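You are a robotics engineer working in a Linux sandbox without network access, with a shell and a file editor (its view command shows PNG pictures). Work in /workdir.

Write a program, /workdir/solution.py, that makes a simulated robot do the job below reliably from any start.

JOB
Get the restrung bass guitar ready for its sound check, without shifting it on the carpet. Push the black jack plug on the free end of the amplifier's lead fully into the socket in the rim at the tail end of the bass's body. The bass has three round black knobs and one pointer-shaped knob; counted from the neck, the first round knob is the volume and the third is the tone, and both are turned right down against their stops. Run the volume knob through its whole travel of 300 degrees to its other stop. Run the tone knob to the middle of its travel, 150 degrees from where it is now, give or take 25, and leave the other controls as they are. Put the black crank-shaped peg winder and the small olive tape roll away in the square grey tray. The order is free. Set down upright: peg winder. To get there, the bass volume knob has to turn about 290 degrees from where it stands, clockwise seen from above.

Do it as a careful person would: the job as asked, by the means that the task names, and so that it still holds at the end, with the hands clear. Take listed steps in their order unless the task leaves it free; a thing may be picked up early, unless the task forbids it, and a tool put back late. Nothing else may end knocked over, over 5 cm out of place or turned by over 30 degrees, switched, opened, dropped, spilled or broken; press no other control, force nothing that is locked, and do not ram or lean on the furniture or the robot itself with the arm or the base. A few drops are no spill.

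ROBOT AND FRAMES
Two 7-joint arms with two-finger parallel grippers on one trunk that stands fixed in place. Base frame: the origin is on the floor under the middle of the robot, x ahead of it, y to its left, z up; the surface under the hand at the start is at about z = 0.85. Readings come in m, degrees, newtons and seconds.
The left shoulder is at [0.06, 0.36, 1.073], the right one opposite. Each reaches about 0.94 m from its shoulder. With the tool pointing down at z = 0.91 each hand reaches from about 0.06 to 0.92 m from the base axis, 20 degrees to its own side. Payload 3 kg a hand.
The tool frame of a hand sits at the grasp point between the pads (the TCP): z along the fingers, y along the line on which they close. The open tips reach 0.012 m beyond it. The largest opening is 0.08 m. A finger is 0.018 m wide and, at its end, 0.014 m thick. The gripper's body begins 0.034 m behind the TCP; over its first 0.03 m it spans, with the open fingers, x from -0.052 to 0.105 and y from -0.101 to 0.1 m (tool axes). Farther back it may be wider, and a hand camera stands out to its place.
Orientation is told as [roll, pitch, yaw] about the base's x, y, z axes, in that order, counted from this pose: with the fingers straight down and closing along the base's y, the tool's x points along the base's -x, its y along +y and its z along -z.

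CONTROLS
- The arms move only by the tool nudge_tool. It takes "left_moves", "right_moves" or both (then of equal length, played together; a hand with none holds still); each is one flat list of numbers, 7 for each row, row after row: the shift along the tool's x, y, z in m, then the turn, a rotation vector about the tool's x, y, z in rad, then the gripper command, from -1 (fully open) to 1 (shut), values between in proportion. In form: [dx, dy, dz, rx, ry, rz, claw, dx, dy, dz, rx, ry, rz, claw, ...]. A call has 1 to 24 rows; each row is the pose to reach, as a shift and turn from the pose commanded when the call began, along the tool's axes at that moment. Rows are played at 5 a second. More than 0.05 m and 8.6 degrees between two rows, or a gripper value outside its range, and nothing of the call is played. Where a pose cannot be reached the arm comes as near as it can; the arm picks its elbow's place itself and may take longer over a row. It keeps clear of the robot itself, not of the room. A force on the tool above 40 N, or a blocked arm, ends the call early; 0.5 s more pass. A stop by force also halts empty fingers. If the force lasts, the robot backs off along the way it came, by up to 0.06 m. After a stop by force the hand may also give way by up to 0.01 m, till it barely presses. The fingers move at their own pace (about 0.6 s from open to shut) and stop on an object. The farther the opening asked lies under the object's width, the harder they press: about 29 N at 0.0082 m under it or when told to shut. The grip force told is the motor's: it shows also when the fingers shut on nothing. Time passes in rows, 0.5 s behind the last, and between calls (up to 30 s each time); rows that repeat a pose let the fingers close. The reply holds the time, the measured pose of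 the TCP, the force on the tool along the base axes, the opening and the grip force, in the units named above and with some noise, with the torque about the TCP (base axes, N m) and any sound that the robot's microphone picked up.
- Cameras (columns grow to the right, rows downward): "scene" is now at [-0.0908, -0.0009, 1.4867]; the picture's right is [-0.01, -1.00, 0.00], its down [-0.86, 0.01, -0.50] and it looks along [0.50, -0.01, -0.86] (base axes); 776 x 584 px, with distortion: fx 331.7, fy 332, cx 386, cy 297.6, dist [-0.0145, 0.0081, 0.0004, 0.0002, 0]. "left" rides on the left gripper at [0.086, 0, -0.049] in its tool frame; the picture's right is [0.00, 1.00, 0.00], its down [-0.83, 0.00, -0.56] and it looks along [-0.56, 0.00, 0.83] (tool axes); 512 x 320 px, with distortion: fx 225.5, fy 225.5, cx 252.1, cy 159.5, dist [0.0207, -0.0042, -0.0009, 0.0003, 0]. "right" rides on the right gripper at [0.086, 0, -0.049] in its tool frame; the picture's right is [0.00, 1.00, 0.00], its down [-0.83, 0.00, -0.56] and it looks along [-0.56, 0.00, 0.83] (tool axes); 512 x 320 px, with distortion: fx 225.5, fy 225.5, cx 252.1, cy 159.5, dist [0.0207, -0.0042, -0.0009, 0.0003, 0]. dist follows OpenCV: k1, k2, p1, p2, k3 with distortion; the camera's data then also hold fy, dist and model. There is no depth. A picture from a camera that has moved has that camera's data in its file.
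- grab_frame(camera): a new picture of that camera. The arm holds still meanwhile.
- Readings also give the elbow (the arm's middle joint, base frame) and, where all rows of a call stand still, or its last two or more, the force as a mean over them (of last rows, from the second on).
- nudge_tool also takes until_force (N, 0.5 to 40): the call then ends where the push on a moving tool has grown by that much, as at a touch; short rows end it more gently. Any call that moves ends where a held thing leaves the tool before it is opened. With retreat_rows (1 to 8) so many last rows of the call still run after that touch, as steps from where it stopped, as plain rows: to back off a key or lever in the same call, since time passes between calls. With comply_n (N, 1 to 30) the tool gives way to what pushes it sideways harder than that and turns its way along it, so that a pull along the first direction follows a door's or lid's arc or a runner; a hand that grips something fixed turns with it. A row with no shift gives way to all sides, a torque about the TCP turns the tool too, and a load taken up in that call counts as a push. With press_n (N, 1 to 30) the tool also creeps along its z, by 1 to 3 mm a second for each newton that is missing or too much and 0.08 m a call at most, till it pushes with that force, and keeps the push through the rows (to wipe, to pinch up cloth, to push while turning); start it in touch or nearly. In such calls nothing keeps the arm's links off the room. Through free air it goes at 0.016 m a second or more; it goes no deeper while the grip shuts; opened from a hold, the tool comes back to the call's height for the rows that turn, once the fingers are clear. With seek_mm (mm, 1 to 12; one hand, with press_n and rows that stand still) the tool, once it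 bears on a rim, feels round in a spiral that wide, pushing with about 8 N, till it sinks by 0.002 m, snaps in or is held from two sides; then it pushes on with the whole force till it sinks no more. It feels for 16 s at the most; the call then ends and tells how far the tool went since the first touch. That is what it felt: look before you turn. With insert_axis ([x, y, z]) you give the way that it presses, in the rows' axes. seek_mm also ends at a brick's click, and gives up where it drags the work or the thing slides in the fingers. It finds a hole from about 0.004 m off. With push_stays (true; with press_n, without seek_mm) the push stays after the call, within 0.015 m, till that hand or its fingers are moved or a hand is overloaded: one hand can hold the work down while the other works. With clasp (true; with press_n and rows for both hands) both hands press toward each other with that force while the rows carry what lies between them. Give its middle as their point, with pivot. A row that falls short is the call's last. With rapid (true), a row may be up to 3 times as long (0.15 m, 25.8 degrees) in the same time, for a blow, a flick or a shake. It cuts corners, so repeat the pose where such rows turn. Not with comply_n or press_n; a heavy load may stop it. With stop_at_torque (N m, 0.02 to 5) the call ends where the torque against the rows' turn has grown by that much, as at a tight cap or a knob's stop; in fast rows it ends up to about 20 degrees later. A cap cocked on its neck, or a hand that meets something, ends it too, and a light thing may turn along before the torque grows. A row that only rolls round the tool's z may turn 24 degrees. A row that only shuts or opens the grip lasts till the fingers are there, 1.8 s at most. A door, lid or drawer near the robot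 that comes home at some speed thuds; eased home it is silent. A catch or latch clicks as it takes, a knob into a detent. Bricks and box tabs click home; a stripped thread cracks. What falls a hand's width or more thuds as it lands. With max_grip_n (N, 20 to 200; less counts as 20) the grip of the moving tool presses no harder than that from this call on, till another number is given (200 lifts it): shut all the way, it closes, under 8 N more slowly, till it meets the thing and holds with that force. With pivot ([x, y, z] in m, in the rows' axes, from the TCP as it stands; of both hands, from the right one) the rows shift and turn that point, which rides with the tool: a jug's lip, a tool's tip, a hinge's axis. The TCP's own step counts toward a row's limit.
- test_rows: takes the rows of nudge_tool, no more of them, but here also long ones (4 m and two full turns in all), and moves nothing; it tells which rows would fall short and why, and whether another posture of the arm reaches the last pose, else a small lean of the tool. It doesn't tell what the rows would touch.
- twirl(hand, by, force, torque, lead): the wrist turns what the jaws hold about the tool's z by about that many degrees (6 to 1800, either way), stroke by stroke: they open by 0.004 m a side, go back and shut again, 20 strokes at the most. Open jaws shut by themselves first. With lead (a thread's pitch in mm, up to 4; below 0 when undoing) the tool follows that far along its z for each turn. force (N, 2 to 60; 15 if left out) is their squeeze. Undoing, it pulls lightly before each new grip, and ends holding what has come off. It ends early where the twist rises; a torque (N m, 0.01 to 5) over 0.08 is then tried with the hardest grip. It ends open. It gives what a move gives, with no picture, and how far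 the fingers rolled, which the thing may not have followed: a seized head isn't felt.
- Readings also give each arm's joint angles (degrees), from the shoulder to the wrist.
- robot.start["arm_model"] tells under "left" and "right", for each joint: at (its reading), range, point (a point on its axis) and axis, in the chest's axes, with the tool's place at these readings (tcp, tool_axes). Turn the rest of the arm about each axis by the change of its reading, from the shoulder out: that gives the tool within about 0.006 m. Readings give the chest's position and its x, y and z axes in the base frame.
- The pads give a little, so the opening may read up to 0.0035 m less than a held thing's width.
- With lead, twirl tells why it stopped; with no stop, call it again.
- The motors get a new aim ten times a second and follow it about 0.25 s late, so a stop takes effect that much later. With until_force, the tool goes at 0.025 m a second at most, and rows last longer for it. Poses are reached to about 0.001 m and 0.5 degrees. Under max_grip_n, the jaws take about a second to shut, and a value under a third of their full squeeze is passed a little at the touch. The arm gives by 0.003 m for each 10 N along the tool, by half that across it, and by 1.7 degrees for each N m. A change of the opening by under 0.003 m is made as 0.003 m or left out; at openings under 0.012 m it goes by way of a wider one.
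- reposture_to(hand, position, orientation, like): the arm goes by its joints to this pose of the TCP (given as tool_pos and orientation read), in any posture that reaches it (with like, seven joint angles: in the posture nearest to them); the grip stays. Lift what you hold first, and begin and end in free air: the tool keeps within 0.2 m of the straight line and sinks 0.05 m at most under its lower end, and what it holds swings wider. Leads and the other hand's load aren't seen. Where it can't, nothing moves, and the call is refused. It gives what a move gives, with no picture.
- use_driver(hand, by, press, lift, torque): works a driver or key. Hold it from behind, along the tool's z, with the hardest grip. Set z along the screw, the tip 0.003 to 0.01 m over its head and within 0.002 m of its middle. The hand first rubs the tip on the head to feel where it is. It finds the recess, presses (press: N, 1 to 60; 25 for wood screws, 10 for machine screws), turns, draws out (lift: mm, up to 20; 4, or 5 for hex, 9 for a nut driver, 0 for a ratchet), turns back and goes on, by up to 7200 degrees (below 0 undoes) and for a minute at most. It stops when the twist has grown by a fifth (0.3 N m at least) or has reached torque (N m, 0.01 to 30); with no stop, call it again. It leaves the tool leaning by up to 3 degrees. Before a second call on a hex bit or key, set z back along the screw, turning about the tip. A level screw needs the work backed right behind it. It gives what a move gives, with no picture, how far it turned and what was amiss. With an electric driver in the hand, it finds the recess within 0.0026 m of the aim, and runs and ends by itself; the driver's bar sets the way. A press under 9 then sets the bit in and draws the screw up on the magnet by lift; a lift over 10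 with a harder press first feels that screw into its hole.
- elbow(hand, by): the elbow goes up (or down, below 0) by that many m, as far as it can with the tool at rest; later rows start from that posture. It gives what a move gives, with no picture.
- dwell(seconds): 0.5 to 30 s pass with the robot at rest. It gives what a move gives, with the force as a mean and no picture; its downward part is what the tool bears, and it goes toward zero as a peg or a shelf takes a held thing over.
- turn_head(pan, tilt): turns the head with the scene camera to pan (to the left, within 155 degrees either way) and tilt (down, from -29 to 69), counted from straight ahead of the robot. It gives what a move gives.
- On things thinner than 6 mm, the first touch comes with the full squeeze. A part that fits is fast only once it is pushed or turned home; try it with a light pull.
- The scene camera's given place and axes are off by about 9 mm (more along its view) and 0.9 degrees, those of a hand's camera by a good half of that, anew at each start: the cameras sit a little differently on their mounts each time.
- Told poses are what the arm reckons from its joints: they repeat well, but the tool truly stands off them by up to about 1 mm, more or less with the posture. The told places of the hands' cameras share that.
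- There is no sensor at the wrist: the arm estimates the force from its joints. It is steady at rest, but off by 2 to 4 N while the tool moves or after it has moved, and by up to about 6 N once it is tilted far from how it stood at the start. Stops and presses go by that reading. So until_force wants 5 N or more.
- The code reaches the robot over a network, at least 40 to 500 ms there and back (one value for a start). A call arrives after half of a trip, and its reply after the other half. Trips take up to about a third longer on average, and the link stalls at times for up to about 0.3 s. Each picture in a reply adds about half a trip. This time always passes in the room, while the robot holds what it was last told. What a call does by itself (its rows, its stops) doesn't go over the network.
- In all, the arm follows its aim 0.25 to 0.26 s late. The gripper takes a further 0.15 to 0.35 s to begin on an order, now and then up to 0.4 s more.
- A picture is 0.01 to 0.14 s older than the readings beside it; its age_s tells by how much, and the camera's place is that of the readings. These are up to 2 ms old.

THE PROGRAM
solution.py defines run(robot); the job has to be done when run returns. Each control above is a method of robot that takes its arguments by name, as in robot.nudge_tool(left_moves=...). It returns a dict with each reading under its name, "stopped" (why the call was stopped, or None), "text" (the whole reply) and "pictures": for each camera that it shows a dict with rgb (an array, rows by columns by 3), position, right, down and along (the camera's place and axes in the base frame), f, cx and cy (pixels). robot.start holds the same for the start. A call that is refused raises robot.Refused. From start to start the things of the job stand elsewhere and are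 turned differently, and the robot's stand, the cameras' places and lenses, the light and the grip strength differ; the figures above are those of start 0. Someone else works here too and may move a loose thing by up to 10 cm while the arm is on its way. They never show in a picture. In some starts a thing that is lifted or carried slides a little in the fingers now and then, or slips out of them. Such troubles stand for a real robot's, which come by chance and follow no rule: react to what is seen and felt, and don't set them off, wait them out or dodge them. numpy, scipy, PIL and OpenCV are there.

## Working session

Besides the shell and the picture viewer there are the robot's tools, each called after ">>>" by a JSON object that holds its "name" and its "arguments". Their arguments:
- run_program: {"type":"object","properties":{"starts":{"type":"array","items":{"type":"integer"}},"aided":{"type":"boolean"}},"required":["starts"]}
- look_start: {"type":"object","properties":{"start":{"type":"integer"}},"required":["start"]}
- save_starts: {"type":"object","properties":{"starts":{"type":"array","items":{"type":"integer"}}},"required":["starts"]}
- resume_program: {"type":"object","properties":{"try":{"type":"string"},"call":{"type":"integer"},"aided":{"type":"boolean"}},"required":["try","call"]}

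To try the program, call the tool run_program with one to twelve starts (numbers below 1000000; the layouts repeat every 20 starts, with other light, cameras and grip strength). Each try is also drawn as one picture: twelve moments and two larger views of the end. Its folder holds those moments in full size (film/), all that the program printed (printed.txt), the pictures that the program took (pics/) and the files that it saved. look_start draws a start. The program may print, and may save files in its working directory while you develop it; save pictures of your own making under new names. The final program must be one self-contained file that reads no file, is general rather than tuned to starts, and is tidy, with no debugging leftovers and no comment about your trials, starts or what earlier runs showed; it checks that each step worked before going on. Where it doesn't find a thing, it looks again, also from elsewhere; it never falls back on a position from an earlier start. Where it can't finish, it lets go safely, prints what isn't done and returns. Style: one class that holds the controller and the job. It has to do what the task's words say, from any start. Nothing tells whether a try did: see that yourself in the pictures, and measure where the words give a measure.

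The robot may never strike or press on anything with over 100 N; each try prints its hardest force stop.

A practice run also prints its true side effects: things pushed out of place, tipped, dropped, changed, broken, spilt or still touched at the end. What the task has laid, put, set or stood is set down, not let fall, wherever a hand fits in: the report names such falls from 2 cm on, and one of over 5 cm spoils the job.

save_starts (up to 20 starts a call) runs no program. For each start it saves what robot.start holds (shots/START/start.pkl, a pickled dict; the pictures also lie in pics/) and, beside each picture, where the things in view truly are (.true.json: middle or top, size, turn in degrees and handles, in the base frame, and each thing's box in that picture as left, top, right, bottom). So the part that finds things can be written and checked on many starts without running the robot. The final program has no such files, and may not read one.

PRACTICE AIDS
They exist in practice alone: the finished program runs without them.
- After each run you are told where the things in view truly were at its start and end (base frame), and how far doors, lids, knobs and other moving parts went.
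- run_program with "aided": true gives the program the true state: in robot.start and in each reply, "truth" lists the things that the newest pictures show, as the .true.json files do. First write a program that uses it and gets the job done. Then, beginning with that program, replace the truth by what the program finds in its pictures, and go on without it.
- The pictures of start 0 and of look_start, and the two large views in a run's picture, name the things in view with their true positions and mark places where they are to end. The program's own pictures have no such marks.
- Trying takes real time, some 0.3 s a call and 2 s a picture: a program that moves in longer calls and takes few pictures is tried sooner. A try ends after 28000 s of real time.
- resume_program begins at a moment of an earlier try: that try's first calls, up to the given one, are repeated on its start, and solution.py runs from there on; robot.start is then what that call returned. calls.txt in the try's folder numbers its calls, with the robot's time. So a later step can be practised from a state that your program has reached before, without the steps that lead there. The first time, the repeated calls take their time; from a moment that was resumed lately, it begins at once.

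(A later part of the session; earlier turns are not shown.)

View /tmp/m.png

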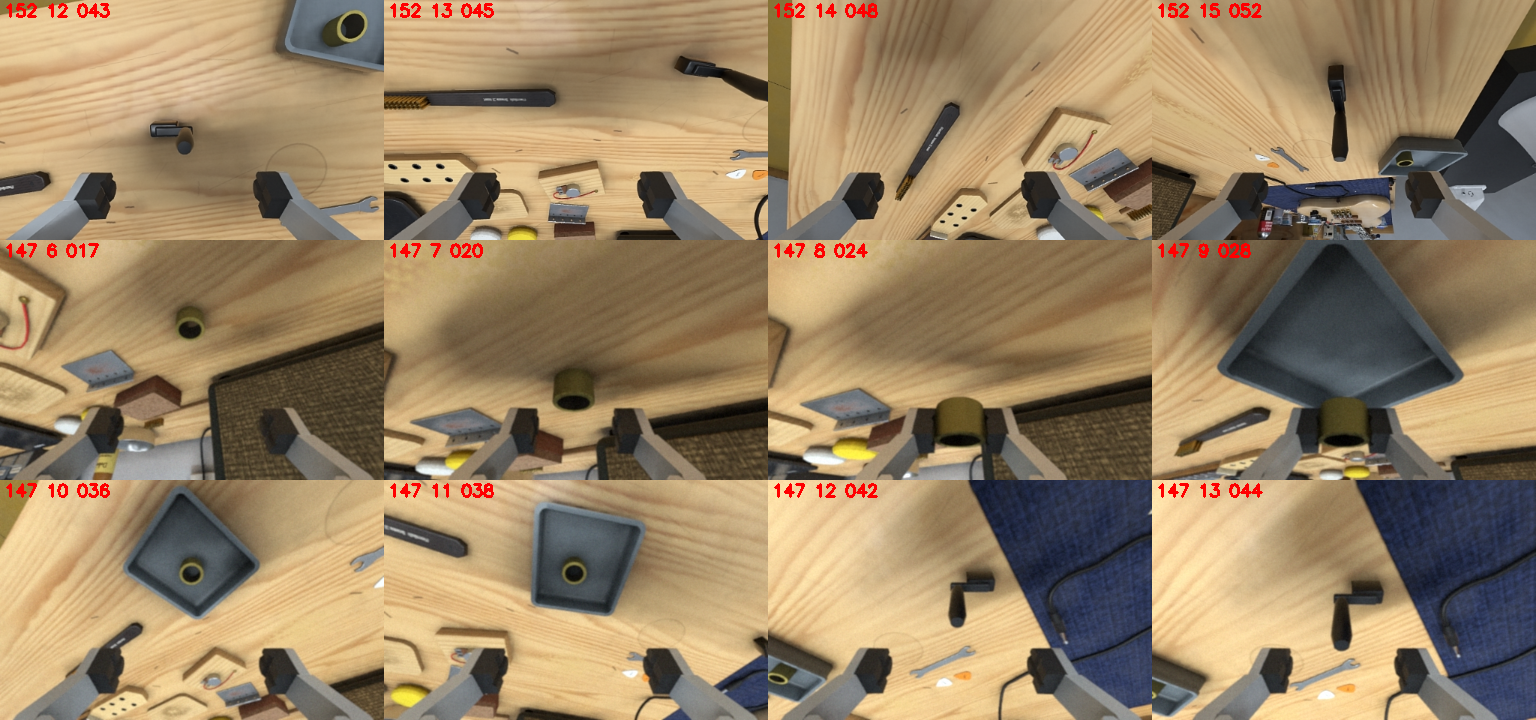

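```bash
cd /workdir/dev; cat src/a_head.py src/b_move.py
```

```text
"""Get the bass ready for its sound check: tidy up, set two knobs and plug the lead in.

Things are found by fitting their shapes to pictures from the right hand's camera, whose mount is
calibrated on the grain of the bench. Lengths are in metres, angles in degrees, forces in newtons.
"""
from contextlib import suppress
from itertools import product
from types import SimpleNamespace

import cv2
import numpy as np
from scipy.optimize import least_squares
from scipy.spatial import ConvexHull
from scipy.spatial.transform import Rotation

UP = np.array([0.0, 0.0, 1.0])
FINGERS_DOWN = np.diag([-1.0, 1.0, -1.0])
BENCH, BENCH_EDGE = 0.85, 0.24


def turned(vector):
    """The rotation matrix for a rotation vector in degrees."""
    return Rotation.from_rotvec(np.asarray(vector, float), degrees=True).as_matrix()


def facing(yaw, pitch=0.0, roll=0.0):
    """The tool's axes for an orientation as the robot tells it."""
    return Rotation.from_euler("xyz", [roll, pitch, yaw], degrees=True).as_matrix() @ FINGERS_DOWN


def attitude_of(pose):
    """The axes of a thing at a pose (x, y, z, yaw, pitch, roll); the last two may be left out."""
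    return Rotation.from_euler("ZYX", [*pose[3:], 0, 0][:3], degrees=True).as_matrix()


def placed(points, pose):
    return points @ attitude_of(pose).T + pose[:3]


def heading(vector):
    return np.degrees(np.arctan2(vector[1], vector[0]))


def wrapped(angle, period=360):
    return (angle + period / 2) % period - period / 2


def ramp(value, zero, one):
    return np.clip((value - zero) / (one - zero), 0, 1)


def block(*spans):
    """The corners of a box, given its spans along x, y and z."""
    return np.array(list(product(*spans)), float)


def rod(profile, at=(0, 0, 0), along_x=False):
    """Points on a round part, given as (distance along its axis, radius) pairs."""
    angles = np.radians(np.arange(0, 360, 15))
    points = np.array([(r * np.cos(a), r * np.sin(a), t) for t, r in profile for a in angles])
    return (points[:, [2, 0, 1]] if along_x else points) + at


def shape(looks, cell, symmetry=360, tint=None, leans=False):
    """A thing as convex parts, listed under the look that they have in a picture."""
    return SimpleNamespace(looks=looks, cell=cell, symmetry=symmetry, tint=tint, leans=leans,
                           parts=next(iter(looks.values())))


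# The things, each in a frame of its own that lies on the bench.
TAPE_WIDTH, TAPE_HEIGHT = 0.027, 0.018
TAPE = shape({"roll": [rod([(0, TAPE_WIDTH / 2), (TAPE_HEIGHT, TAPE_WIDTH / 2)])]}, 0.003, 0, "olive")

# The winder's z runs up its handle, and its head lies towards -x.
HANDLE_WIDTH, HANDLE_GRIP, HEAD_WIDTH = 0.0135, 0.06, 0.026
HEAD = block((-0.036, -0.009), (-0.0065, 0.0065), (0, 0.02))
CRANK = block((-0.03, 0.006), (-0.0042, 0.0042), (0.02, 0.0245))
HANDLE = rod([(0.0245, 0.0048), (0.065, 0.0065), (0.074, 0.0045)])
WINDER = shape({"glossy": [HEAD, CRANK, HANDLE], "black": [HANDLE]}, 0.003)
# Fallen, it rests one of four ways round; its frame then lies under the grip, with x along the handle to the crank.
FALLEN_WINDERS = [shape({"glossy": [part @ (turned([roll, 0, 0]) @ turned([0, -90, 0])).T + (HANDLE_GRIP, 0, height)
                                    for part in WINDER.parts]}, 0.003, leans=True)
                  for roll, height in ((90, 0.0065), (-90, 0.0065), (180, 0.0065), (0, 0.036))]

TRAY_HALF, TRAY_HEIGHT, TRAY_FLOOR, TRAY_WALL = np.array([0.0555, 0.0505]), 0.025, 0.004, 0.006
TRAY = shape({"grey": [np.vstack([rod([(0.014, 0.007), (TRAY_HEIGHT, 0.008)], (*(TRAY_HALF - 0.007) * side, 0))
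                                  for side in product((-1, 1), repeat=2)])]}, 0.006, 180)

# The plug's x runs from the barrel's front along the pin.
PIN_LENGTH, BARREL_RADIUS = 0.0305, 0.0062
PIN = rod([(0, 0.003), (PIN_LENGTH, 0.003)], (0, 0, BARREL_RADIUS), along_x=True)
BARREL = rod([(-0.034, 0.0035), (-0.022, BARREL_RADIUS), (0, BARREL_RADIUS)], (0, 0, BARREL_RADIUS), along_x=True)
PLUG = shape({"foreign": [PIN, BARREL], "metal": [PIN]}, 0.002, tint="dim")

# The bass's frame lies under the tone knob, with y along the knobs towards the neck.
CAPS = {"volume": np.array([-0.009, 0.085, 0.0612]), "boost": np.array([0.0003, 0.043, 0.0575]),
        "tone": np.array([0.0, 0.0, 0.0545])}
KNOB_WIDTH = 0.0256
KNOBS = shape({"fitting": [rod([(-0.014, 0.013), (-0.001, 0.011)], cap) for cap in CAPS.values()]
               + [rod([(-0.012, 0.011), (0, 0.006)], (-0.017, -0.0385, 0.05))]}, 0.003)

CAP = shape({"cap": [rod([(-0.0002, 0.008), (0, 0.008)])]}, 0.001, 0)
SOCKET = shape({"ring": [rod([(0, 0.0078), (0.0002, 0.0078)], along_x=True)]}, 0.002)
SOCKET_PLACE, SOCKET_YAW, SOCKET_RISE = np.array([0.035, -0.055, 0.0193]), 127.4, 3.3
BARE_TOP = np.array([-0.18, 0.075, 0.0475])

# The amplifier's frame lies under the middle of its front, with x into the cabinet.
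AMPLIFIER = shape({"grille": [block((-0.005, 0.005), (-0.112, 0.112), (0.008, 0.168))]}, 0.008, 180)
HANGING_LEAD = np.array([(0, 0.09, 0.203), (-0.043, 0.09, 0.203), (-0.071, 0.091, 0.186), (-0.086, 0.094, 0.152),
                         (-0.103, 0.109, 0.09), (-0.121, 0.126, 0.03), (-0.141, 0.146, 0.003)])

# The hand in its tool frame, as boxes on the side of +y; the fingers are given from their pads.
PALM = np.array([[(-0.026, -1, -0.1), (0.026, 0.102, -0.034)], [(-0.054, -1, -0.1), (0.106, 0.02, -0.044)],
                 [(-0.055, -1, -0.3), (0.055, 0.055, -0.1)]])
FINGER = np.array([[(-0.009, 0, -0.012), (0.009, 0.015, 0.012)], [(-0.011, 0, -0.034), (0.011, 0.026, -0.012)]])
SHOULDER = {"left": np.array([0.06, 0.36, 1.073]), "right": np.array([0.06, -0.36, 1.073])}
ARM_REACH = 0.71
HOME, HOME_JOINTS = (0.42, -0.45, 1.22), (-10, -25, 0, 115, 0, 90, -10)
OPEN = 0.08

SHAPES = {"amplifier": [AMPLIFIER], "bass": [KNOBS], "plug": [PLUG], "tray": [TRAY], "tape": [TAPE],
          "winder": [WINDER, *FALLEN_WINDERS]}
WIDTHS = {"tape": (TAPE_WIDTH, TAPE_HEIGHT), "winder": (HANDLE_WIDTH, HEAD_WIDTH),
          "plug": (2 * BARREL_RADIUS,), "knob": (KNOB_WIDTH,)}

VOLUME_TURN, TONE_TURN = 300, 150
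CRUISE = BENCH + 0.11
CARRY = {"tape": 0.04, "winder": 0.048}
GOOD_FIT = 0.5
TOO_RISKY = 35
SURVEY = [((0.40, -0.66, 1.16), (0, 10)), ((0.52, -0.66, 1.12), (0, -22)), ((0.55, -0.50, 1.16), (-70, 10)),
          ((0.52, -0.20, 1.15), (0, 10)), ((0.55, -0.45, 1.15), (90, 15))]
REGIONS = {"amplifier": ((0.8, -0.65), 0.3), "bass": ((0.65, -0.2), 0.3), "plug": ((0.6, -0.4), 0.35),
           "tray": ((0.55, -0.6), 0.4), "tape": ((0.55, -0.6), 0.4), "winder": ((0.55, -0.6), 0.4)}
FARTHER_SURVEY = [((0.45, -0.85, 1.12), (-30, 0)), ((0.50, -0.60, 1.10), (140, 10)), ((0.55, -0.40, 1.10), (20, -10)),
                  ((0.55, -0.02, 1.15), (40, 0))]


class SoundCheck:
    """The controller and the job."""

    def __init__(self, robot):
        self.robot = robot
        self.state = dict(robot.start)
        self.opening = {"left": OPEN, "right": OPEN}
        self.mount, self.shift = np.zeros(6), np.zeros(3)
        self.wood = None
        self.calibrated, self.matches = [], []
        self.things = {}
        self.held = None

    # Moving

    def pose(self, hand="right"):
        roll, pitch, yaw = self.state[f"{hand}_orientation"]
        return np.array(self.state[f"{hand}_tool_pos"], float), facing(yaw, pitch, roll)

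    def nudge(self, steps, hand="right", **options):
        """Play rows of shifts and turns (in radians) along the tool's axes; true if nothing stopped them."""
        claw = 1 - 2 * self.opening[hand] / OPEN
        rows = [float(value) for step in steps for value in (*step, claw)]
        self.state.update(self.robot.nudge_tool(**{f"{hand}_moves": rows}, **options))
        return not self.state["stopped"] and "out of reach" not in self.state["text"]

    def grip(self, opening, hand="right", **options):
        self.opening[hand] = opening
        self.nudge(np.zeros((1, 6)), hand, **options)

    def holding(self):
        return self.state["right_finger_gap"] > 0.004 and "left the tool" not in self.state["text"]

    def gripping(self, name):
        return self.holding() and any(-0.005 < self.state["right_finger_gap"] - width < 0.003 for width in WIDTHS[name])

    @staticmethod
    def relative(poses, origin):
        place, axes = origin
        return [[*(p - place) @ axes, *Rotation.from_matrix(axes.T @ a).as_rotvec()] for p, a in poses]

    @staticmethod
    def lean_and_yaw(place, axes, hand="right"):
        """Split the tool's axes into a lean and a yaw, counted the way round that the wrist can go."""
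        normal = np.cross(UP, -axes[:, 2])
        lean = normal * np.degrees(np.arctan2(np.linalg.norm(normal), -axes[2, 2])) / (np.linalg.norm(normal) + 1e-12)
        middle = heading(place - SHOULDER[hand]) + 45
        return lean, middle + wrapped(heading((turned(-lean) @ axes @ FINGERS_DOWN)[:, 0]) - middle)

    def route(self, stops, step, hand="right"):
        """Evenly spaced poses along straight lines from stop to stop."""
        poses = []
        for (p0, a0), (p1, a1) in zip(stops, stops[1:]):
            (lean0, yaw0), (lean1, yaw1) = self.lean_and_yaw(p0, a0, hand), self.lean_and_yaw(p1, a1, hand)
            turn = np.linalg.norm(lean1 - lean0) + abs(yaw1 - yaw0)
            count = max(1, int(np.ceil(max(np.linalg.norm(p1 - p0) / step, turn / 7.5))))
            poses += [(p0 + t * (p1 - p0), turned(lean0 + t * (lean1 - lean0)) @ facing(yaw0 + t * (yaw1 - yaw0)))
                      for t in np.arange(1, count + 1) / count]
        return poses

    def go(self, *stops, hand="right", step=0.04, **options):
        """Move through the stops in straight lines; true if the tool got to the last one."""
        origin = self.pose(hand)
        poses = self.route([origin, *stops], step, hand)
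        for first in range(0, len(poses), 22):
            batch = poses[first:first + 22]
            if not self.nudge(self.relative(batch, origin), hand, **options):
                break
            origin = batch[-1]
        return np.linalg.norm(self.pose(hand)[0] - stops[-1][0]) < 0.004

    def rise(self, height, hand="right", **options):
        place, axes = self.pose(hand)
        return place[2] > height - 0.002 or self.go((np.array([*place[:2], height]), axes), hand=hand, **options)

    @staticmethod
    def stretch(places, axes):
        """How far the right wrist is from its shoulder at one pose of the tool or at many."""
        wrist = places - 0.21 * axes[..., 2] - SHOULDER["right"]
        along = (wrist * axes[..., 2]).sum(-1)
        return np.hypot(along, np.sqrt((wrist ** 2).sum(-1) - along ** 2) - 0.088)

    def leant(self, place, axes, about=None, pivot=None):
        """A pose, leant by as little as keeps the arm from stretching: towards the shoulder, or about an axis."""
        about = turned(heading(place - SHOULDER["right"]) * UP)[:, 1] if about is None else about
        pivot = place if pivot is None else pivot
        turns = [turned(angle * about) for angle in sorted(range(-18, 19, 2), key=abs)]
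        poses = [(pivot + turn @ (place - pivot), turn @ axes) for turn in turns]
        return next((pose for pose in poses if self.stretch(*pose) < ARM_REACH), (place, axes))

    def in_reach(self, *stops):
        origin = self.pose()
        poses = self.route([origin, *stops], 0.04)
        rows = [float(value) for row in self.relative(poses[::-(len(poses) // 20 + 1)][::-1], origin)
                for value in (*row, -1)]
        return "fall short" not in self.robot.test_rows(right_moves=rows)["text"]

    def unwind(self):
        """Bring the right arm back to its usual posture if its upper arm has wound round on the way."""
        if abs(self.state["right_joint angles"][2]) > 75 and self.travel(np.array(HOME), facing(0)):
            with suppress(self.robot.Refused):
                self.state.update(self.robot.reposture_to(hand="right", position=list(HOME), orientation=[0, 0, 0],
                                                          like=list(HOME_JOINTS)))

    # Keeping clear

    @staticmethod
    def lattice(low, high, step):
        """Points on the faces of a box."""
        points = block(*(np.linspace(a, b, int((b - a) / step) + 2) for a, b in zip(low, high)))
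        return points[(np.isclose(points, low) | np.isclose(points, high)).any(1)]

    def obstacles(self, without=()):
        """Points on the things that the hand has to keep off."""
        clouds = [np.array([[9.0, 9.0, 9.0]])]
        for name, thing in self.things.items():
            if name == self.held or name in without or name == "plug":
                continue
            if name == "amplifier":
                points = np.vstack([self.lattice((0, -0.115, 0), (0.04, 0.115, 0.28), 0.025),
                                    self.lattice((-0.02, -0.09, 0.19), (0, 0.09, 0.215), 0.025),
                                    *map(np.linspace, HANGING_LEAD, HANGING_LEAD[1:], [6] * 6)])
            elif name == "bass":
                points = self.lattice((-0.27, -0.07, 0.04), (0.05, -0.04, 0.055), 0.02)
            elif name == "tray":
                points = self.lattice((*TRAY_WALL / 2 - TRAY_HALF, 0), (*TRAY_HALF - TRAY_WALL / 2, TRAY_HEIGHT), 0.01)
                points = points[(points[:, 2] > 0.01) & (abs(points[:, :2]) > TRAY_HALF - TRAY_WALL).any(1)]
            else:
                parts = [part[::len(part) // 24 + 1] for part in thing.model.parts]
                points = np.vstack(parts + [(part + part[::-1]) / 2 for part in parts])
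            clouds.append(points @ thing.axes.T + thing.place)
        return np.vstack(clouds)

    def hazard(self, poses, opening, obstacles, margin=0.02):
        """A cost for each pose of the right hand, from how near it is to things and to the arm's limits."""
        places, axes = (np.array(column) for column in zip(*poses))
        room = np.full(len(places), 1.0)
        near = obstacles[np.linalg.norm(obstacles[:, :2] - places[:, :2].mean(0), axis=1)
                         < np.ptp(places[:, :2], axis=0).max() + 0.3]
        local = ((near - places[:, None]) @ axes).astype(np.float32)
        local[..., 1] = abs(local[..., 1])
        for low, high in [*PALM, *FINGER + [0, opening / 2, 0]]:
            outside = np.maximum(low - local, local - high)
            distance = np.linalg.norm(np.maximum(outside, 0), axis=2) + np.minimum(outside.max(2), 0)
            room = np.minimum(room, distance.min(1, initial=1))
        corners = np.vstack([block((low[0], high[0]), (-high[1], high[1]), (high[2],)) for low, high in PALM])
        height = (places[:, 2:] + axes[:, 2] @ corners.T).min(1) - BENCH
        stretch = self.stretch(places, axes)
        twist = abs(wrapped(heading(axes[:, :, 1].T) - heading((places - SHOULDER["right"]).T) - 135))
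        return (10 * np.maximum(1 - room / margin, 0) ** 2 + 2 * ramp(height, 0.03, 0.008) + (twist / 140) ** 4
                + 3 * ramp(stretch, ARM_REACH - 0.03, ARM_REACH) + 2 * ramp(stretch, 0.24, 0.205)
                + 100 * ((height < 0.006) | (stretch > ARM_REACH) | (stretch < 0.2) | (twist > 150)))

    def travel(self, place, axes):
        """Take the right hand to a pose by the least hazardous of a few ways; a load keeps its height."""
        if not self.held:
            self.rise(CRUISE)
        start, obstacles = self.pose(), self.obstacles()
        level = np.array([*place[:2], max(place[2], 0 if self.held else CRUISE)])
        ways = [[(level, axes)]]
        shifts = [(-0.06, 0, 0), (-0.12, 0, 0), (0, 0.07, 0), (0, -0.07, 0), (0.06, 0, 0)]
        for shift in shifts + ([] if self.held else [(0, 0, 0.05), (-0.1, 0, 0.05)]):
            leave, arrive = (start[0] + shift, start[1]), (level + shift, axes)
            ways += [[leave, (level, axes)], [arrive, (level, axes)], [leave, arrive, (level, axes)]]
        opening = self.state["right_finger_gap"]
        way = min(ways, key=lambda stops: 0.4 * len(stops)
                  + self.hazard(self.route([start, *stops], 0.025), opening, obstacles).max())
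        return self.go(*way, *([(place, axes)] if level[2] > place[2] else []), step=0.025 if self.held else 0.04)
```

```bash
cd /workdir/dev; cat src/c_see.py
```

```text
    # Pictures

    def view_of(self, picture):
        """A picture of the hand camera, with the tool's place and a mask of what the fingers leave free."""
        left, _, right = np.linalg.svd(np.transpose([picture["right"], picture["down"], picture["along"]]))
        (tool, axes), gap = self.pose(), self.state["right_finger_gap"]
        view = SimpleNamespace(
            rgb=np.asarray(picture["rgb"], np.uint8), place=np.array(picture["position"], float), axes=left @ right,
            lens=np.array([[picture["f"], 0, picture["cx"]], [0, picture.get("fy", picture["f"]), picture["cy"]],
                           [0, 0, 1]], float),
            dist=np.array(picture.get("dist", [0] * 5), float), tool=tool, maps={}, grain=None)
        view.free = np.zeros(view.rgb.shape[:2], np.uint8)
        view.free[2:-2, 2:-2] = 1
        for side in (-1, 1):
            finger = np.vstack([block((-0.011, 0.011), (gap / 2 - 0.005, gap / 2 + 0.018), (0.014,)),
                                block((-0.022, 0.014), (gap / 2 - 0.005, gap / 2 + 0.027), (-0.04,))])
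            self.hide(view, tool + (finger * [1, side, 1]) @ axes.T)
        return view

    def hide(self, view, points):
        cv2.fillConvexPoly(view.free, cv2.convexHull(self.project(view, points).astype(np.int32)), 0)

    def camera(self, view):
        """The camera's place and axes, corrected for how it sits on its mount."""
        return view.place - self.shift + view.axes @ self.mount[:3], view.axes @ turned(self.mount[3:])

    def project(self, view, points):
        place, axes = self.camera(view)
        local = (points - place) @ axes
        x, y = (np.clip(local[..., k] / np.maximum(local[..., 2], 1e-3), -3, 3) for k in (0, 1))
        k1, k2, p1, p2, k3 = view.dist
        r2 = np.minimum(x * x + y * y, 3)
        radial = 1 + r2 * (k1 + r2 * (k2 + r2 * k3))
        bent = np.stack([x * radial + 2 * p1 * x * y + p2 * (r2 + 2 * x * x),
                         y * radial + 2 * p2 * x * y + p1 * (r2 + 2 * y * y)], -1)
        return (bent * view.lens.diagonal()[:2] + view.lens[:2, 2]).astype(np.float32)

    def on_bench(self, view, rays):
        """Where rays, given in the camera's axes, meet the bench."""
        place, axes = self.camera(view)
        rays = rays @ axes.T
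        return place + rays * ((BENCH - place[2]) / rays[:, 2:])

    def sample(self, view, image, points, outside=0):
        """The image's values at a two-dimensional array of points."""
        return cv2.remap(image, self.project(view, points), None, cv2.INTER_LINEAR, borderValue=outside)

    def grain(self, view):
        """Marks on the bench in a view: their places, descriptors and rays."""
        if view.grain is None:
            step = max(0.0005, (view.place[2] - BENCH) * 0.0031)
            corner = self.on_bench(view, np.array([[0, -0.1, 1.0]]))[0] - [260 * step, 260 * step, 0]
            grid = corner + np.moveaxis(np.mgrid[:520, :520, :1], 0, -1)[:, :, 0] * step
            grey = cv2.GaussianBlur(view.rgb.mean(2).astype(np.float32), (0, 0), 0.7)
            grey = np.log(self.sample(view, grey, grid) + 10)
            grey = np.clip((grey - cv2.GaussianBlur(grey, (0, 0), 12)) * 400 + 128, 0, 255).astype(np.uint8)
            free = cv2.erode(self.sample(view, view.free, grid), np.ones((15, 15), np.uint8))
            marks, codes = cv2.SIFT_create(1500, contrastThreshold=0.01).detectAndCompute(grey, free)
            places = corner + np.array([(m.pt[1] - 0.25, m.pt[0] - 0.25, 0) for m in marks]).reshape(-1, 3) * step
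            place, axes = self.camera(view)
            view.grain = places, codes, (places - place) @ axes
        return view.grain

    def calibrate(self, views):
        """Correct the camera's mount, so that the views agree about the marks on the bench.

        The camera rides on the tool, so any part of its told offset that does not turn with the tool is an error.
        """
        for view in views:
            places, codes, rays = self.grain(view)
            for other in self.calibrated:
                other_places, other_codes, other_rays = other.grain
                if min(len(places), len(other_places)) < 10:
                    continue
                pairs = np.array([(a.queryIdx, a.trainIdx) for a, b in cv2.BFMatcher().knnMatch(codes, other_codes, 2)
                                  if a.distance < 0.85 * b.distance], int).reshape(-1, 2)
                pairs = pairs[np.linalg.norm(places[pairs[:, 0]] - other_places[pairs[:, 1]], axis=1) < 0.025]
                if len(pairs) > 6:
                    pairs = pairs[::len(pairs) // 80 + 1]
                    self.matches.append((view, rays[pairs[:, 0]], other, other_rays[pairs[:, 1]]))
            self.calibrated.append(view)
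        offsets = np.vstack([np.column_stack([np.eye(3, 2), view.axes, view.place - view.tool])
                             for view in self.calibrated])
        self.shift[:2] = np.linalg.lstsq(offsets[:, :5], offsets[:, 5], rcond=None)[0][:2]
        spread = np.repeat([0.005, 0.5], 3)

        def misfit(scaled):
            self.mount = scaled * spread
            return np.concatenate([0.3 * scaled] + [1000 * (self.on_bench(a, p) - self.on_bench(b, q))[:, :2].ravel()
                                                    for a, p, b, q in self.matches])
        for scale in (3, 1, 0.5):
            misfit(least_squares(misfit, self.mount / spread, loss="cauchy", f_scale=scale, xtol=1e-4).x)

    def learn_wood(self, views):
        """Take the bench's colour as the measure for all other colours."""
        pixels = np.concatenate([view.rgb[view.free > 0][::7] for view in views]).astype(np.float32)
        self.wood = np.median(pixels[pixels[:, 0] >= np.median(pixels[:, 0])], axis=0)

    def evidence(self, view, look):
        """How far each pixel has a look, from 0 to 1."""
        if not view.maps:
            image = cv2.GaussianBlur(view.rgb.astype(np.float32), (0, 0), 0.6) / self.wood + 0.03
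            span = int(0.02 * view.lens[0, 0] / max(view.place[2] - BENCH, 0.08)) * 2 + 1
            view.maps = self.looks(image, view.free, span)
        return view.maps[look]

    @staticmethod
    def looks(image, free, span):
        """A map for each look, from colours given as parts of the bench's; span is half a tray's width in pixels."""
        def blur(values, size):
            return cv2.GaussianBlur(values, (0, 0), size)

        def morph(values, operation, size):
            return cv2.morphologyEx(values, operation, np.ones((size, size)))
        red, green, blue = np.moveaxis(np.log(blur(image, 0.7)), 2, 0)
        light, hue, cool, leafy = (red + green + blue) / 3, blue - red, 2 * (blue - green), green - (red + blue) / 2
        shade = image[..., 2] / morph(image[..., 2], cv2.MORPH_CLOSE, 61)
        shine = image[..., 0] / morph(image[..., 0], cv2.MORPH_OPEN, 21)
        hollow = image[..., 0] / morph(image[..., 0], cv2.MORPH_CLOSE, 41)

        carpet = ramp(cool, 0.9, 1.15)
        grey = ramp(cool, 0.25, 0.5) * (1 - carpet)
        black = ramp(shade * (1 + 0.5 * ramp(cool, 0.35, 0.55)), 0.65, 0.35) * (1 - carpet)
        olive = ramp(leafy, 0.05, 0.11) * ramp(leafy, 0.45, 0.35) * ramp(green - red, -0.08, -0.01)
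        dim = ramp(light, -0.7, -1.1) * (1 - carpet)
        metal = np.maximum(ramp(shine, 1.7, 2.6) * ramp(blur(carpet, 8), 0.3, 0.5), grey * ramp(light, -1.1, -0.7))

        # Glossy black plastic is dark or glints on the wood; in the tray only its hue tells it from the shade.
        glint = morph(grey, cv2.MORPH_TOPHAT, 25) * morph(black, cv2.MORPH_DILATE, 7)
        on_wood = np.maximum(ramp(shade, 0.7, 0.4) * (1 - carpet), glint)
        plain = morph(ramp(grey, 0.8, 0.95) * free, cv2.MORPH_OPEN, 15)
        solid = morph(plain, cv2.MORPH_CLOSE, span)
        in_tray = solid * morph(morph(solid, cv2.MORPH_OPEN, span), cv2.MORPH_DILATE, span)
        tray_hue = blur(morph(blur(hue, 3), cv2.MORPH_DILATE, 15) * plain, 20) / (blur(plain, 20) + 1e-6)
        off_hue = ramp(tray_hue - blur(hue, 0.7), 0.035, 0.075) * ramp(shade, 1, 0.85) * (1 - olive)
        return {"black": black, "glossy": in_tray * off_hue + (1 - in_tray) * on_wood, "olive": olive,
                "roll": np.maximum(olive, black), "metal": metal, "grey": grey * ramp(light, -1.9, -1.5),
                "grille": ramp(light, -0.55, -0.85) * ramp(cool, 0.3, 0.1), "dim": dim,
                "foreign": np.maximum.reduce([dim, grey, metal]), "fitting": np.maximum(black, grey),
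                "cap": ramp(shade, 0.3, 0.7) * ramp(cool, 0.1, 0.3),
                "ring": np.maximum(ramp(cool, 0.2, 0.8), ramp(hollow, 0.6, 0.3))}

    # Finding things

    @staticmethod
    def probes(parts, cell):
        """Points well inside a shape, and points just around it."""
        corners = np.vstack(parts)
        pad = 4 * cell * (np.ptp(corners, axis=0) > 2 * cell)
        low, high = corners.min(0) - [*pad[:2], -cell / 2], corners.max(0) + pad
        points = block(*map(np.arange, low, high, (cell / 2, cell / 2, 2 * cell)))
        points = points[np.random.default_rng(0).permutation(len(points))[:20000]]
        hulls = [ConvexHull(part).equations for part in parts]
        depth = np.min([(points @ hull[:, :3].T + hull[:, 3]).max(1) for hull in hulls], axis=0)
        return points[depth < -0.3 * cell][:50], points[(depth > 1.5 * cell) & (depth < 3 * cell)][:70]

    def candidates(self, model, views, middle, reach):
        """Rough poses within reach of a place at which the views show the shape best."""
        cell = model.cell
        margin = int(np.linalg.norm(np.vstack(model.parts)[:, :2], axis=1).max() / cell) + 8
        size = 2 * int(reach / cell) + 1
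        corner = np.array([*middle[:2], 0]) - np.array([1, 1, 0]) * (size // 2 + margin) * cell
        grid = corner + np.moveaxis(np.mgrid[:size + 2 * margin, :size + 2 * margin, :1], 0, -1)[:, :, 0] * cell
        yaws = np.arange(0, model.symmetry or 1, min(15, 300 / margin))
        score = np.zeros((len(yaws), size, size), np.float32)
        for look, parts in model.looks.items():
            maps = [np.where(view.free, self.evidence(view, look), np.nan).astype(np.float32) for view in views]
            layers = {}
            for points, sign in zip(self.probes(parts, cell), (1, -1)):
                for point in points:
                    if point[2] not in layers:
                        level = grid + (middle[2] + point[2]) * UP
                        seen = [self.sample(view, image, level, np.nan) for view, image in zip(views, maps)]
                        count = np.isfinite(seen).sum(0)
                        blend = (np.fmin.reduce(seen) + np.nansum(seen, 0) / np.maximum(count, 1)) / 2
                        layers[point[2]] = np.where(count, blend, 0.3).astype(np.float32)
                    offsets = (point[0] + 1j * point[1]) * np.exp(1j * np.radians(yaws)) / cell
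                    for plane, offset in zip(score, offsets):
                        i, j = margin + round(offset.real), margin + round(offset.imag)
                        plane += sign / len(points) * layers[point[2]][i:i + size, j:j + size]
        poses = []
        for _ in range(4):
            k, i, j = np.unravel_index(score.argmax(), score.shape)
            poses.append(np.array([*grid[i + margin, j + margin, :2], middle[2], yaws[k]]))
            alike = abs(wrapped(yaws - yaws[k], model.symmetry or 360)) < 50
            score[alike, max(i - 8, 0):i + 9, max(j - 8, 0):j + 9] = -9
        return poses

    def outline(self, view, parts, pose, patch):
        """The mask of a posed shape in an enlarged patch of a view."""
        mask = np.zeros(patch.weight.shape, np.uint8)
        pixels = (self.project(view, placed(np.vstack(parts), pose)) - patch.corner + 0.5) * patch.zoom - 0.5
        for part in np.split((pixels * 16).astype(np.int32), np.cumsum([len(part) for part in parts[:-1]], dtype=int)):
            cv2.fillConvexPoly(mask, cv2.convexHull(part), 1, shift=4)
        return mask

    def patch(self, view, look, parts, pose):
        """The part of a view around a posed shape, enlarged and weighted towards the look's edges."""
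        pixels = self.project(view, placed(np.vstack(parts), pose))
        low = np.maximum(pixels.min(0) - 18, 0).astype(int)
        high = np.minimum(pixels.max(0) + 18, view.free.shape[::-1]).astype(int)
        if (high - low).min() < 20:
            return None
        zoom = int(np.clip(330 // (high - low).max(), 1, 6))

        def cut(image):
            return cv2.resize(image[low[1]:high[1], low[0]:high[0]].astype(np.float32), None, fx=zoom, fy=zoom)
        value, free = cut(self.evidence(view, look)), cut(view.free)
        local = cv2.GaussianBlur(value * free, (0, 0), 3 * zoom) / (cv2.GaussianBlur(free, (0, 0), 3 * zoom) + 1e-3)
        return SimpleNamespace(corner=low, zoom=zoom, cut=cut, value=value, free=free > 0.5,
                               weight=(value - 0.6 * local - 0.2) * free / zoom ** 2)

    def fit(self, model, views, pose, free=(0, 1, 3), rounds=2):
        """Change the free parts of a shape's pose until its outline lies on the pictures, and rate the result."""
        pose = start = np.pad(np.array(pose, float), (0, 6 - len(pose)))
        patches = [(view, parts, self.patch(view, look, parts, pose))
                   for look, parts in model.looks.items() for view in views]
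        patches = [entry for entry in patches if entry[2] is not None]
        corners = np.vstack(model.parts)
        centre = corners.mean(0)

        def cover(trial):
            return sum(float(np.vdot(self.outline(view, parts, trial, patch), patch.weight))
                       for view, parts, patch in patches)

        def stepped(axis, step):
            if axis < 3:
                return pose + np.eye(6)[axis] * step
            trial = pose + np.eye(6)[axis] * np.degrees(step / max(abs(corners - centre)[:, :2].max(), 0.015))
            trial[:3] += placed(centre, pose) - placed(centre, trial)
            return trial
        best, step = cover(pose), model.cell
        moves = list(product([axis for axis in free if axis < 3 or model.symmetry], (-1, 1)))
        for _ in range(60):
            score, trial = max(((cover(t), t) for t in (stepped(axis, sign * step) for axis, sign in moves)),
                               key=lambda entry: entry[0])
            if score > best:
                best, pose = score, trial
            elif step > 0.0002:
                step /= 2
            else:
                break
        if rounds > 1 and abs(placed(corners, pose) - placed(corners, start)).max() > 0.003:
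            return self.fit(model, views, pose, free, rounds - 1)
        return self.posed(model, pose, self.rate(model, patches, pose), best)

    @staticmethod
    def posed(model, pose, quality=0.0, cover=0.0):
        """A thing of some shape at a pose, with how well pictures have shown it there."""
        return SimpleNamespace(model=model, pose=np.array(pose), place=np.array(pose[:3]), yaw=wrapped(pose[3]),
                               axes=attitude_of(pose), quality=quality, cover=cover)

    def rate(self, model, patches, pose):
        """How much more the inside of the outline has the thing's look than its surroundings."""
        contrasts, tints = [], []
        for view, parts, patch in patches:
            mask = self.outline(view, parts, pose, patch)
            distance = cv2.distanceTransform(1 - mask, cv2.DIST_L2, 3) / patch.zoom
            inside, around = (mask > 0) & patch.free, (distance > 1.5) & (distance < 6) & patch.free
            pixels = self.project(view, placed(np.vstack(parts), pose))
            shown = ((pixels > 0) & (pixels < view.free.shape[::-1])).all(1).mean() * inside.sum() / (mask.sum() + 1)
            if shown > 0.3 and around.any():
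                contrasts.append(patch.value[inside].mean() - patch.value[around].mean())
                if parts is model.parts:
                    tints.append(patch.cut(self.evidence(view, model.tint))[inside].mean() if model.tint else 1)
        return float(np.mean(contrasts) * ramp(np.mean(tints), 0.08, 0.25)) if tints else 0.0

    def find(self, models, views, middle, reach, last=None):
        """The best fit of any of the shapes within reach of a place, or where the thing was last.

        A shape that may lean on something is free to tilt, given more than one view.
        """
        def worth(thing):
            return self.convincing(thing, reach), max(thing.cover, 0) * np.clip(thing.quality, 0, 0.75) ** 2
        fits = [self.fit(model, views, pose) for model in models
                for pose in self.candidates(model, views, np.asarray(middle, float), reach)]
        if last:
            fits.append(self.fit(last.model, views, last.pose))
        fits.sort(key=worth, reverse=True)
        if len(views) > 1 and (fits[0].model.leans or not self.convincing(fits[0], reach)):
            fits += [self.fit(thing.model, views, thing.pose, range(6), 3) for thing in fits[:4] if thing.model.leans]
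        return max(fits, key=worth)
```

```bash
cd /workdir/dev; sed -n 1,330p src/d_job.py
```

```text
    # Looking about

    def snap(self):
        return self.view_of(self.robot.grab_frame(camera="right")["pictures"]["right"])

    def look_from(self, place, axes):
        self.opening["right"] = OPEN
        self.unwind()
        self.travel(*self.leant(np.array(place, float), axes))
        return self.snap()

    def look_at(self, place, distance, anew=False):
        """A picture of a place from a safe pose; anew, from another side than the hand is on."""
        now = self.lean_and_yaw(*self.pose())[1]
        poses, efforts = [], []
        for yaw, pitch, back in product(np.arange(0, 360, 20), (0, -15), (0, 0.05)):
            axes, turn = facing(yaw, pitch), abs(wrapped(yaw - now))
            poses.append((place + axes @ [back, 0, -distance], axes))
            efforts.append(turn / 180 - pitch / 20 + 10 * back + 3 * (anew and turn < 60))
        return self.look_from(*poses[np.argmin(self.hazard(poses, OPEN, self.obstacles()) + efforts)])

    def seek(self, name, views, middle, reach):
        """Find a thing within reach of a place in the views and note it; true if it is there."""
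        small = name in ("tape", "winder")
        thing = self.find(SHAPES[name], views, (*middle[:2], self.floor(middle) if small else BENCH), reach,
                          self.things.get(name))
        if not self.convincing(thing, reach):
            return False
        if small and not thing.model.leans and thing.place[2] != self.floor(thing.place):
            thing = self.fit(thing.model, views, (*thing.place[:2], self.floor(thing.place), thing.yaw))
        if name == "amplifier" and thing.axes[:, 0] @ thing.place < 0:
            thing = self.posed(AMPLIFIER, (*thing.place, thing.yaw + 180), thing.quality)
        self.things[name] = thing
        return True

    def convincing(self, thing, reach=0):
        """Whether a fit is good enough: in the tray the contrast is low, and a wide area holds look-alikes."""
        shaded = thing.model is not TRAY and self.floor(thing.place) > BENCH
        doubt = int(reach > 0.25) + int(reach > 0.15 and thing.model.leans)
        return thing.quality > GOOD_FIT - 0.12 * shaded + 0.08 * doubt and thing.place[0] > BENCH_EDGE

    def survey(self, names):
        """Look over the bench for these things, from more places for as long as one is missing."""
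        self.opening["right"] = OPEN
        views, missing = [], list(names)
        for stations in (SURVEY, FARTHER_SURVEY):
            new = [self.look_from(place, facing(*angles)) for place, angles in stations]
            views += new
            if self.wood is None:
                self.learn_wood(views)
                self.calibrate(views)
            missing = [name for name in missing if not self.seek(name, views, *REGIONS[name])]
            if not missing:
                break

    def search(self, name):
        """Find a thing anew: from two sides of where it should be, else all over the bench."""
        last = self.things.get(name)
        if last:
            for distance, reach in ((0.14, 0.1), (0.22, 0.17)):
                views = [self.look_at(last.place, distance, anew) for anew in (False, True)]
                if name in ("tape", "winder") and "tray" in self.things and self.room_in_tray(last.place[None]) > -0.03:
                    self.seek("tray", views, self.things["tray"].place, 0.12)
                if self.seek(name, views, last.place, reach):
                    return
            del self.things[name]
        self.survey([name])
        if name not in self.things:
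            raise RuntimeError(f"the {name} is not to be seen")

    def still_there(self, name, view):
        """Update a thing from a new view; false if it has moved."""
        old = self.things[name]
        new = self.fit(old.model, [view], old.pose)
        if self.convincing(new) and new.quality > old.quality - 0.2 and np.linalg.norm(new.place - old.place) < 0.007:
            self.things[name] = new
            return True
        if not self.seek(name, [view], old.place, 0.14):
            self.search(name)
            return False
        new = self.things[name]
        return (new.model is old.model and np.linalg.norm(new.place - old.place) < 0.007
                and abs(wrapped(new.yaw - old.yaw, new.model.symmetry or 1)) < 15)

    # Putting the winder and the tape away

    def room_in_tray(self, points):
        """How far these points are, at the least, inside the tray's walls."""
        tray = self.things["tray"]
        return (TRAY_HALF - TRAY_WALL - abs((points - tray.place) @ tray.axes)[..., :2]).min((-1, -2))

    def floor(self, place):
        """The height of what lies under a place: the bench or the tray's floor."""
        inside = "tray" in self.things and self.room_in_tray(np.array([[*place[:2], BENCH]])) > 0
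        return BENCH + TRAY_FLOOR * inside

    def is_stowed(self, name):
        thing = self.things[name]
        foot = thing.place + thing.axes @ thing.model.parts[0].mean(0)
        return thing.model is SHAPES[name][0] and self.room_in_tray(foot[None]) > 0.003

    @staticmethod
    def approach(grasp, back, lift):
        """The poses that lead to a grasp: high up, then just clear of the thing."""
        place, axes = grasp
        above = place + axes @ [0, 0, -lift]
        hover = above + axes @ [back, 0, 0] * [1, 1, 0]
        return [(np.array([*hover[:2], max(CRUISE, hover[2] + 0.02)]), axes), (above, axes), grasp]

    def grasps(self, name):
        """Ways to take a standing thing, each with its cost, the best first."""
        thing, obstacles = self.things[name], self.obstacles([name])
        opening = (TAPE_WIDTH if name == "tape" else HANDLE_WIDTH) + 0.016
        tips = block((-0.009, 0.009), (-opening / 2 - 0.014, opening / 2 + 0.014), (0.012,))
        rolls = (0, -10, 10) if name == "tape" else (0,)
        options = list(product(thing.yaw + np.arange(0, 360, 15), rolls, (0, 0.07)))
        plans = []
        for pitch in (0, -8, -15, 12, 24):
            paths = []
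            for yaw, roll, back in options:
                axes = facing(yaw, pitch, roll)
                height = 0.003 - (tips @ axes[2]).min() if name == "tape" else HANDLE_GRIP
                paths.append(self.approach((thing.place + height * UP, axes), back, 0.024 if name == "tape" else 0.034))
            poses = [pose for hover, above, grasp in paths
                     for pose in (hover, ((hover[0] + above[0]) / 2, above[1]), above, grasp)]
            costs = self.hazard(poses, opening, obstacles).reshape(-1, 4).max(1)
            offset = (thing.place - paths[0][2][0]) @ facing(thing.yaw, pitch)
            further = self.spots(name, offset, facing(thing.yaw, pitch).T @ thing.axes, pitch, coarse=True)[0].cost
            for (yaw, roll, back), path, cost in zip(options, paths, costs):
                askew = abs(np.cos(np.radians(yaw - thing.yaw))) if name == "winder" else 0
                cost += further + askew + (abs(pitch) + 2 * abs(roll)) / 20 + 5 * back
                plans.append(SimpleNamespace(cost=cost, path=path, pitch=pitch, yaw=yaw, opening=opening))
        return sorted(plans, key=lambda plan: plan.cost)

    def spots(self, name, offset, attitude, pitch, coarse=False):
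        """Poses that set a thing down in the tray, given how it sits in the tool frame, the best first."""
        tray, model = self.things["tray"], TAPE if name == "tape" else WINDER
        other = self.things.get("winder" if name == "tape" else "tape")
        shared = other is not None and self.room_in_tray(other.place[None]) > 0
        points = np.vstack([part[::len(part) // 12 + 1] for part in model.parts]) @ attitude.T + offset
        grid = np.linspace(-0.03, 0.03, 5 if coarse else 11)
        bases = block(grid, grid, (TRAY_FLOOR,)) @ tray.axes.T + tray.place
        poses = [(base - axes @ offset, axes) for yaw in tray.yaw + np.arange(0, 360, 30 if coarse else 15)
                 for axes in [facing(yaw, pitch)] for base in bases]
        outlines = np.array([points @ axes.T + place for place, axes in poses])
        room = self.room_in_tray(outlines)
        if shared:
            apart = outlines[:, :, None, :2] - (np.vstack(other.model.parts)[::3] @ other.axes.T + other.place)[:, :2]
            room = np.minimum(room, np.linalg.norm(apart, axis=3).min((1, 2)) - 0.004)
        fitting = np.flatnonzero(room > min(0.006, room.max() - 0.002))
        poses, room = [poses[k] for k in fitting], room[fitting]
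        opening = (TAPE_WIDTH if name == "tape" else HANDLE_WIDTH) + 0.008
        costs = self.hazard(poses, opening, self.obstacles([name]), 0.014) + 10 * ramp(room, 0.016, 0) ** 2
        now = self.lean_and_yaw(*self.pose())[1]
        for k, (place, axes) in enumerate([] if coarse else poses):
            costs[k] += abs(self.lean_and_yaw(place, axes)[1] - now) / 120
            if not shared:
                costs[k] -= 100 * np.linalg.norm((place + axes @ offset - tray.place)[:2])
        return [SimpleNamespace(cost=costs[k], pose=poses[k]) for k in costs.argsort()[:8]]

    def lower(self, pose):
        """Move to a pose gently; true unless something in the way keeps the tool well short of it."""
        for _ in range(2):
            self.go(pose, step=0.005, until_force=8)
            if not self.state["stopped"] or np.linalg.norm(self.pose()[0] - pose[0]) < 0.002:
                break
        return np.linalg.norm(self.pose()[0] - pose[0]) < 0.0055

    def take(self, name, plan):
        """Follow a plan to a thing, looking on the way, and shut the fingers on it; true if it is held."""
        hover, above, grasp = plan.path
        planned = self.things[name].place
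        if not self.still_there(name, self.look_from(*hover)):
            return False
        self.opening["right"] = plan.opening
        self.go((above[0] + self.things[name].place - planned, above[1]), step=0.02)
        seen = self.things[name]
        new = self.fit(seen.model, [self.snap()], seen.pose)
        if new.quality > GOOD_FIT - 0.2 and np.linalg.norm(new.place - seen.place) < 0.005:
            if self.lower((grasp[0] + seen.place - planned, grasp[1])):
                self.grip(0, max_grip_n=20 if name == "tape" else 200)
                if self.gripping(name):
                    self.held = name
                    return True
                self.grip(plan.opening)
        self.go((above[0] + seen.place - planned, above[1]), (hover[0], hover[1]), step=0.02)
        return False

    def let_go(self):
        """Open the fingers a little and draw them back."""
        self.grip(min(self.state["right_finger_gap"] + 0.009, OPEN))
        self.held = None
        place, axes = self.pose()
        self.go((place + axes @ [0, 0, -0.035], axes), step=0.012)

    def watch(self, load):
        """Look at the load and note how far it has slid down in the fingers; return the view with it masked out."""
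        view, (place, axes) = self.snap(), self.pose()
        pose = (*place + axes @ load.offset, heading((axes @ load.attitude)[:, 0]))
        seen = self.fit(load.model, [view], pose, (2,), 3)
        slide = pose[2] - seen.place[2]
        if seen.quality > GOOD_FIT and slide > 0.003:
            load.offset, load.slide = load.offset - (slide + 0.001) * axes[2], load.slide + slide
        self.hide(view, (np.vstack(load.model.parts) @ load.attitude.T * 1.15 + load.offset) @ axes.T + place)
        return view

    def carry_to_tray(self, load, pitch):
        """Bring the load over a free spot in the tray if it sits fast; true if it gets there and sees the tray."""
        if not self.holding() or load.slide > 0.008 or self.state["right_finger_gap"] < load.gap - 0.002:
            return False
        spots = self.spots(self.held, load.offset, load.attitude, pitch)
        spot = next((spot for spot in spots if self.in_reach(spot.pose)), None)
        if spot is None:
            return False
        place, axes = spot.pose[0] + (CARRY[self.held] - TRAY_FLOOR) * UP, spot.pose[1]
        self.rise(place[2])
        if not (self.travel(place, axes) and self.holding()):
            return False
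        tray = self.things["tray"]
        seen = self.fit(TRAY, [self.watch(load)], tray.pose)
        return (seen.quality > GOOD_FIT - 0.1 and np.linalg.norm(seen.place - tray.place) < 0.011
                and abs(wrapped(seen.yaw - tray.yaw)) < 5)

    def stow(self, name, plan):
        """One try at carrying a standing thing to the tray; if that fails, it is set down where it stood."""
        if not self.take(name, plan):
            return
        thing, (place, axes) = self.things[name], self.pose()
        upright = facing(plan.yaw, plan.pitch)
        load = SimpleNamespace(model=thing.model, offset=(thing.place - place) @ upright * [1, 0, 1], slide=0,
                               attitude=upright.T @ thing.axes, gap=self.state["right_finger_gap"])
        lifted = place + (BENCH + CARRY[name] - thing.place[2]) * UP
        self.go((lifted, axes), step=0.012)
        self.watch(load)
        arrived = self.carry_to_tray(load, plan.pitch)
        if not arrived and self.holding() and np.linalg.norm(self.pose()[0] - lifted) > 0.02:
            self.rise(lifted[2] + load.slide)
            self.travel(lifted + load.slide * UP, axes)
        self.put_down(load.offset, load.attitude)
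        if not arrived:
            self.search("tray")

    def put_down(self, offset, attitude):
        """Lower the load on to whatever is under it, let go, and note where it should now be."""
        name, (place, axes) = self.held, self.pose()
        base = place + axes @ offset
        rest = place + (self.floor(base) - 0.001 - base[2]) * UP
        for _ in range(2):
            if self.holding() and self.pose()[0][2] > rest[2] + 0.006:
                self.go((rest, axes), step=0.003, until_force=7)
        self.let_go()
        self.things[name] = self.posed(SHAPES[name][0], (*base[:2], self.floor(base), heading((axes @ attitude)[:, 0])))

    def holds_on_fallen(self):
        """Ways to take the fallen winder; only the first, by the handle, lets the hand stand it up."""
        winder, obstacles = self.things["winder"], self.obstacles(["winder"])
        head, _, handle = (part.mean(0) for part in winder.model.parts)
        along = attitude_of(winder.pose[:5])
        holds = [(handle * [0, 1, 1], along, turn, pitch, HANDLE_WIDTH) for turn, pitch in ((0, -15), (180, 0))]
        holds += [(head + [shift, 0, 0], winder.axes, turn, 0, HEAD_WIDTH)
                  for turn, shift in ((0, 0.004), (180, 0.004), (90, -0.002), (-90, -0.002))]
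        plans = []
        for point, frame, turn, pitch, width in holds:
            axes, opening = frame @ facing(turn, pitch), width + 0.012
            place = placed(point, winder.pose) - 0.008 * axes[:, 2]
            tips = block((-0.009, 0.009), (-opening / 2 - 0.014, opening / 2 + 0.014), (0.012,)) @ axes.T + place
            place += max(self.floor(place) + 0.0015 - tips[:, 2].min(), 0) * UP
            path = self.approach((place, axes), 0, 0.026)
            pinches = (abs((obstacles - place) @ axes) < (0.012, opening / 2, 0.012)).all(1).any()
            cost = (self.hazard(path, opening, obstacles, 0.008).max() + 4 * bool(plans) + 20 * (1 + axes[2, 2])
                    + TOO_RISKY * pinches)
            plans.append(SimpleNamespace(cost=cost, path=path, opening=opening, number=len(plans)))
        return plans

    def stand_up(self, free_places, tried):
        """Take the fallen winder and stand it on a free place, or else lay it there, turned to suit the next try."""
        plans = sorted(self.holds_on_fallen(), key=lambda plan: plan.cost + 6 * tried.count(plan.number))
        plan = next((plan for plan in plans if plan.cost < TOO_RISKY and self.in_reach(*plan.path)), None)
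        if plan is None:
            raise RuntimeError("the winder has fallen where the hand cannot take it")
        tried.append(plan.number)
        if not self.take("winder", plan):
            return
        tried.clear()
        winder, obstacles, (place, axes) = self.things["winder"], self.obstacles(), self.pose()
        points = (placed(np.vstack(winder.model.parts), winder.pose) - place) @ axes
        level = attitude_of(winder.pose[:5]).T @ axes
        tip = turned([0, 90 * (plan.number == 0), 0])

        def over(base, axes, gap):
            load = points @ axes.T
            return np.array([*base[:2] - load[:, :2].mean(0), BENCH + gap - load[:, 2].min()]), axes
        self.rise(over(place, axes, CARRY["winder"])[0][2], step=0.012)
        ways = []
        for base, yaw in product([place, *free_places], range(-90, 181, 15)):
            flat = turned((heading(base - SHOULDER["right"]) + yaw) * UP) @ level
            stops = [over(base, flat, CARRY["winder"]), over(base, flat @ tip, 0.015), over(base, flat @ tip, 0)]
            cost = (self.hazard(self.route(stops, 0.04), plan.opening, obstacles).max() + abs(yaw - 80) / 60
                    + 20 * ramp(np.linalg.norm(obstacles[:, :2] - base[:2], axis=1).min(), 0.075, 0.03))
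            ways.append((cost, stops))
        ways = [stops for _, stops in sorted(ways, key=lambda way: way[0])[:12]]
        way = next((stops for stops in ways if self.in_reach(*stops)), None)
        if way and self.travel(*way[0]) and self.gripping("winder"):
            self.go(way[1], step=0.015)
        self.put_down(points[(points @ self.pose()[1][2]).argmin()], np.eye(3))

    def tidy(self):
        for name in ("tray", "tape", "winder"):
            if name not in self.things:
                self.search(name)
        free_places, tried = [self.things[name].place for name in ("winder", "tape")], []
        for _ in range(14):
            if self.things["winder"].model is not WINDER:
                self.stand_up(free_places, tried)
                self.search("winder")
                continue
            plans = {name: self.grasps(name) for name in ("tape", "winder") if not self.is_stowed(name)}
            if not plans:
                return
            name = min(plans, key=lambda key: plans[key][0].cost + 3.5 * (key == "winder"))
            plan = next((p for p in plans[name][:10] if p.cost < TOO_RISKY and self.in_reach(*p.path)), None)
            if plan is None:
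                raise RuntimeError(f"the hand cannot get at the {name}")
            self.stow(name, plan)
            self.search(name)
        if not (self.is_stowed("winder") and self.is_stowed("tape")):
            raise RuntimeError("the winder and the tape are not both in the tray")

    # The knobs
```

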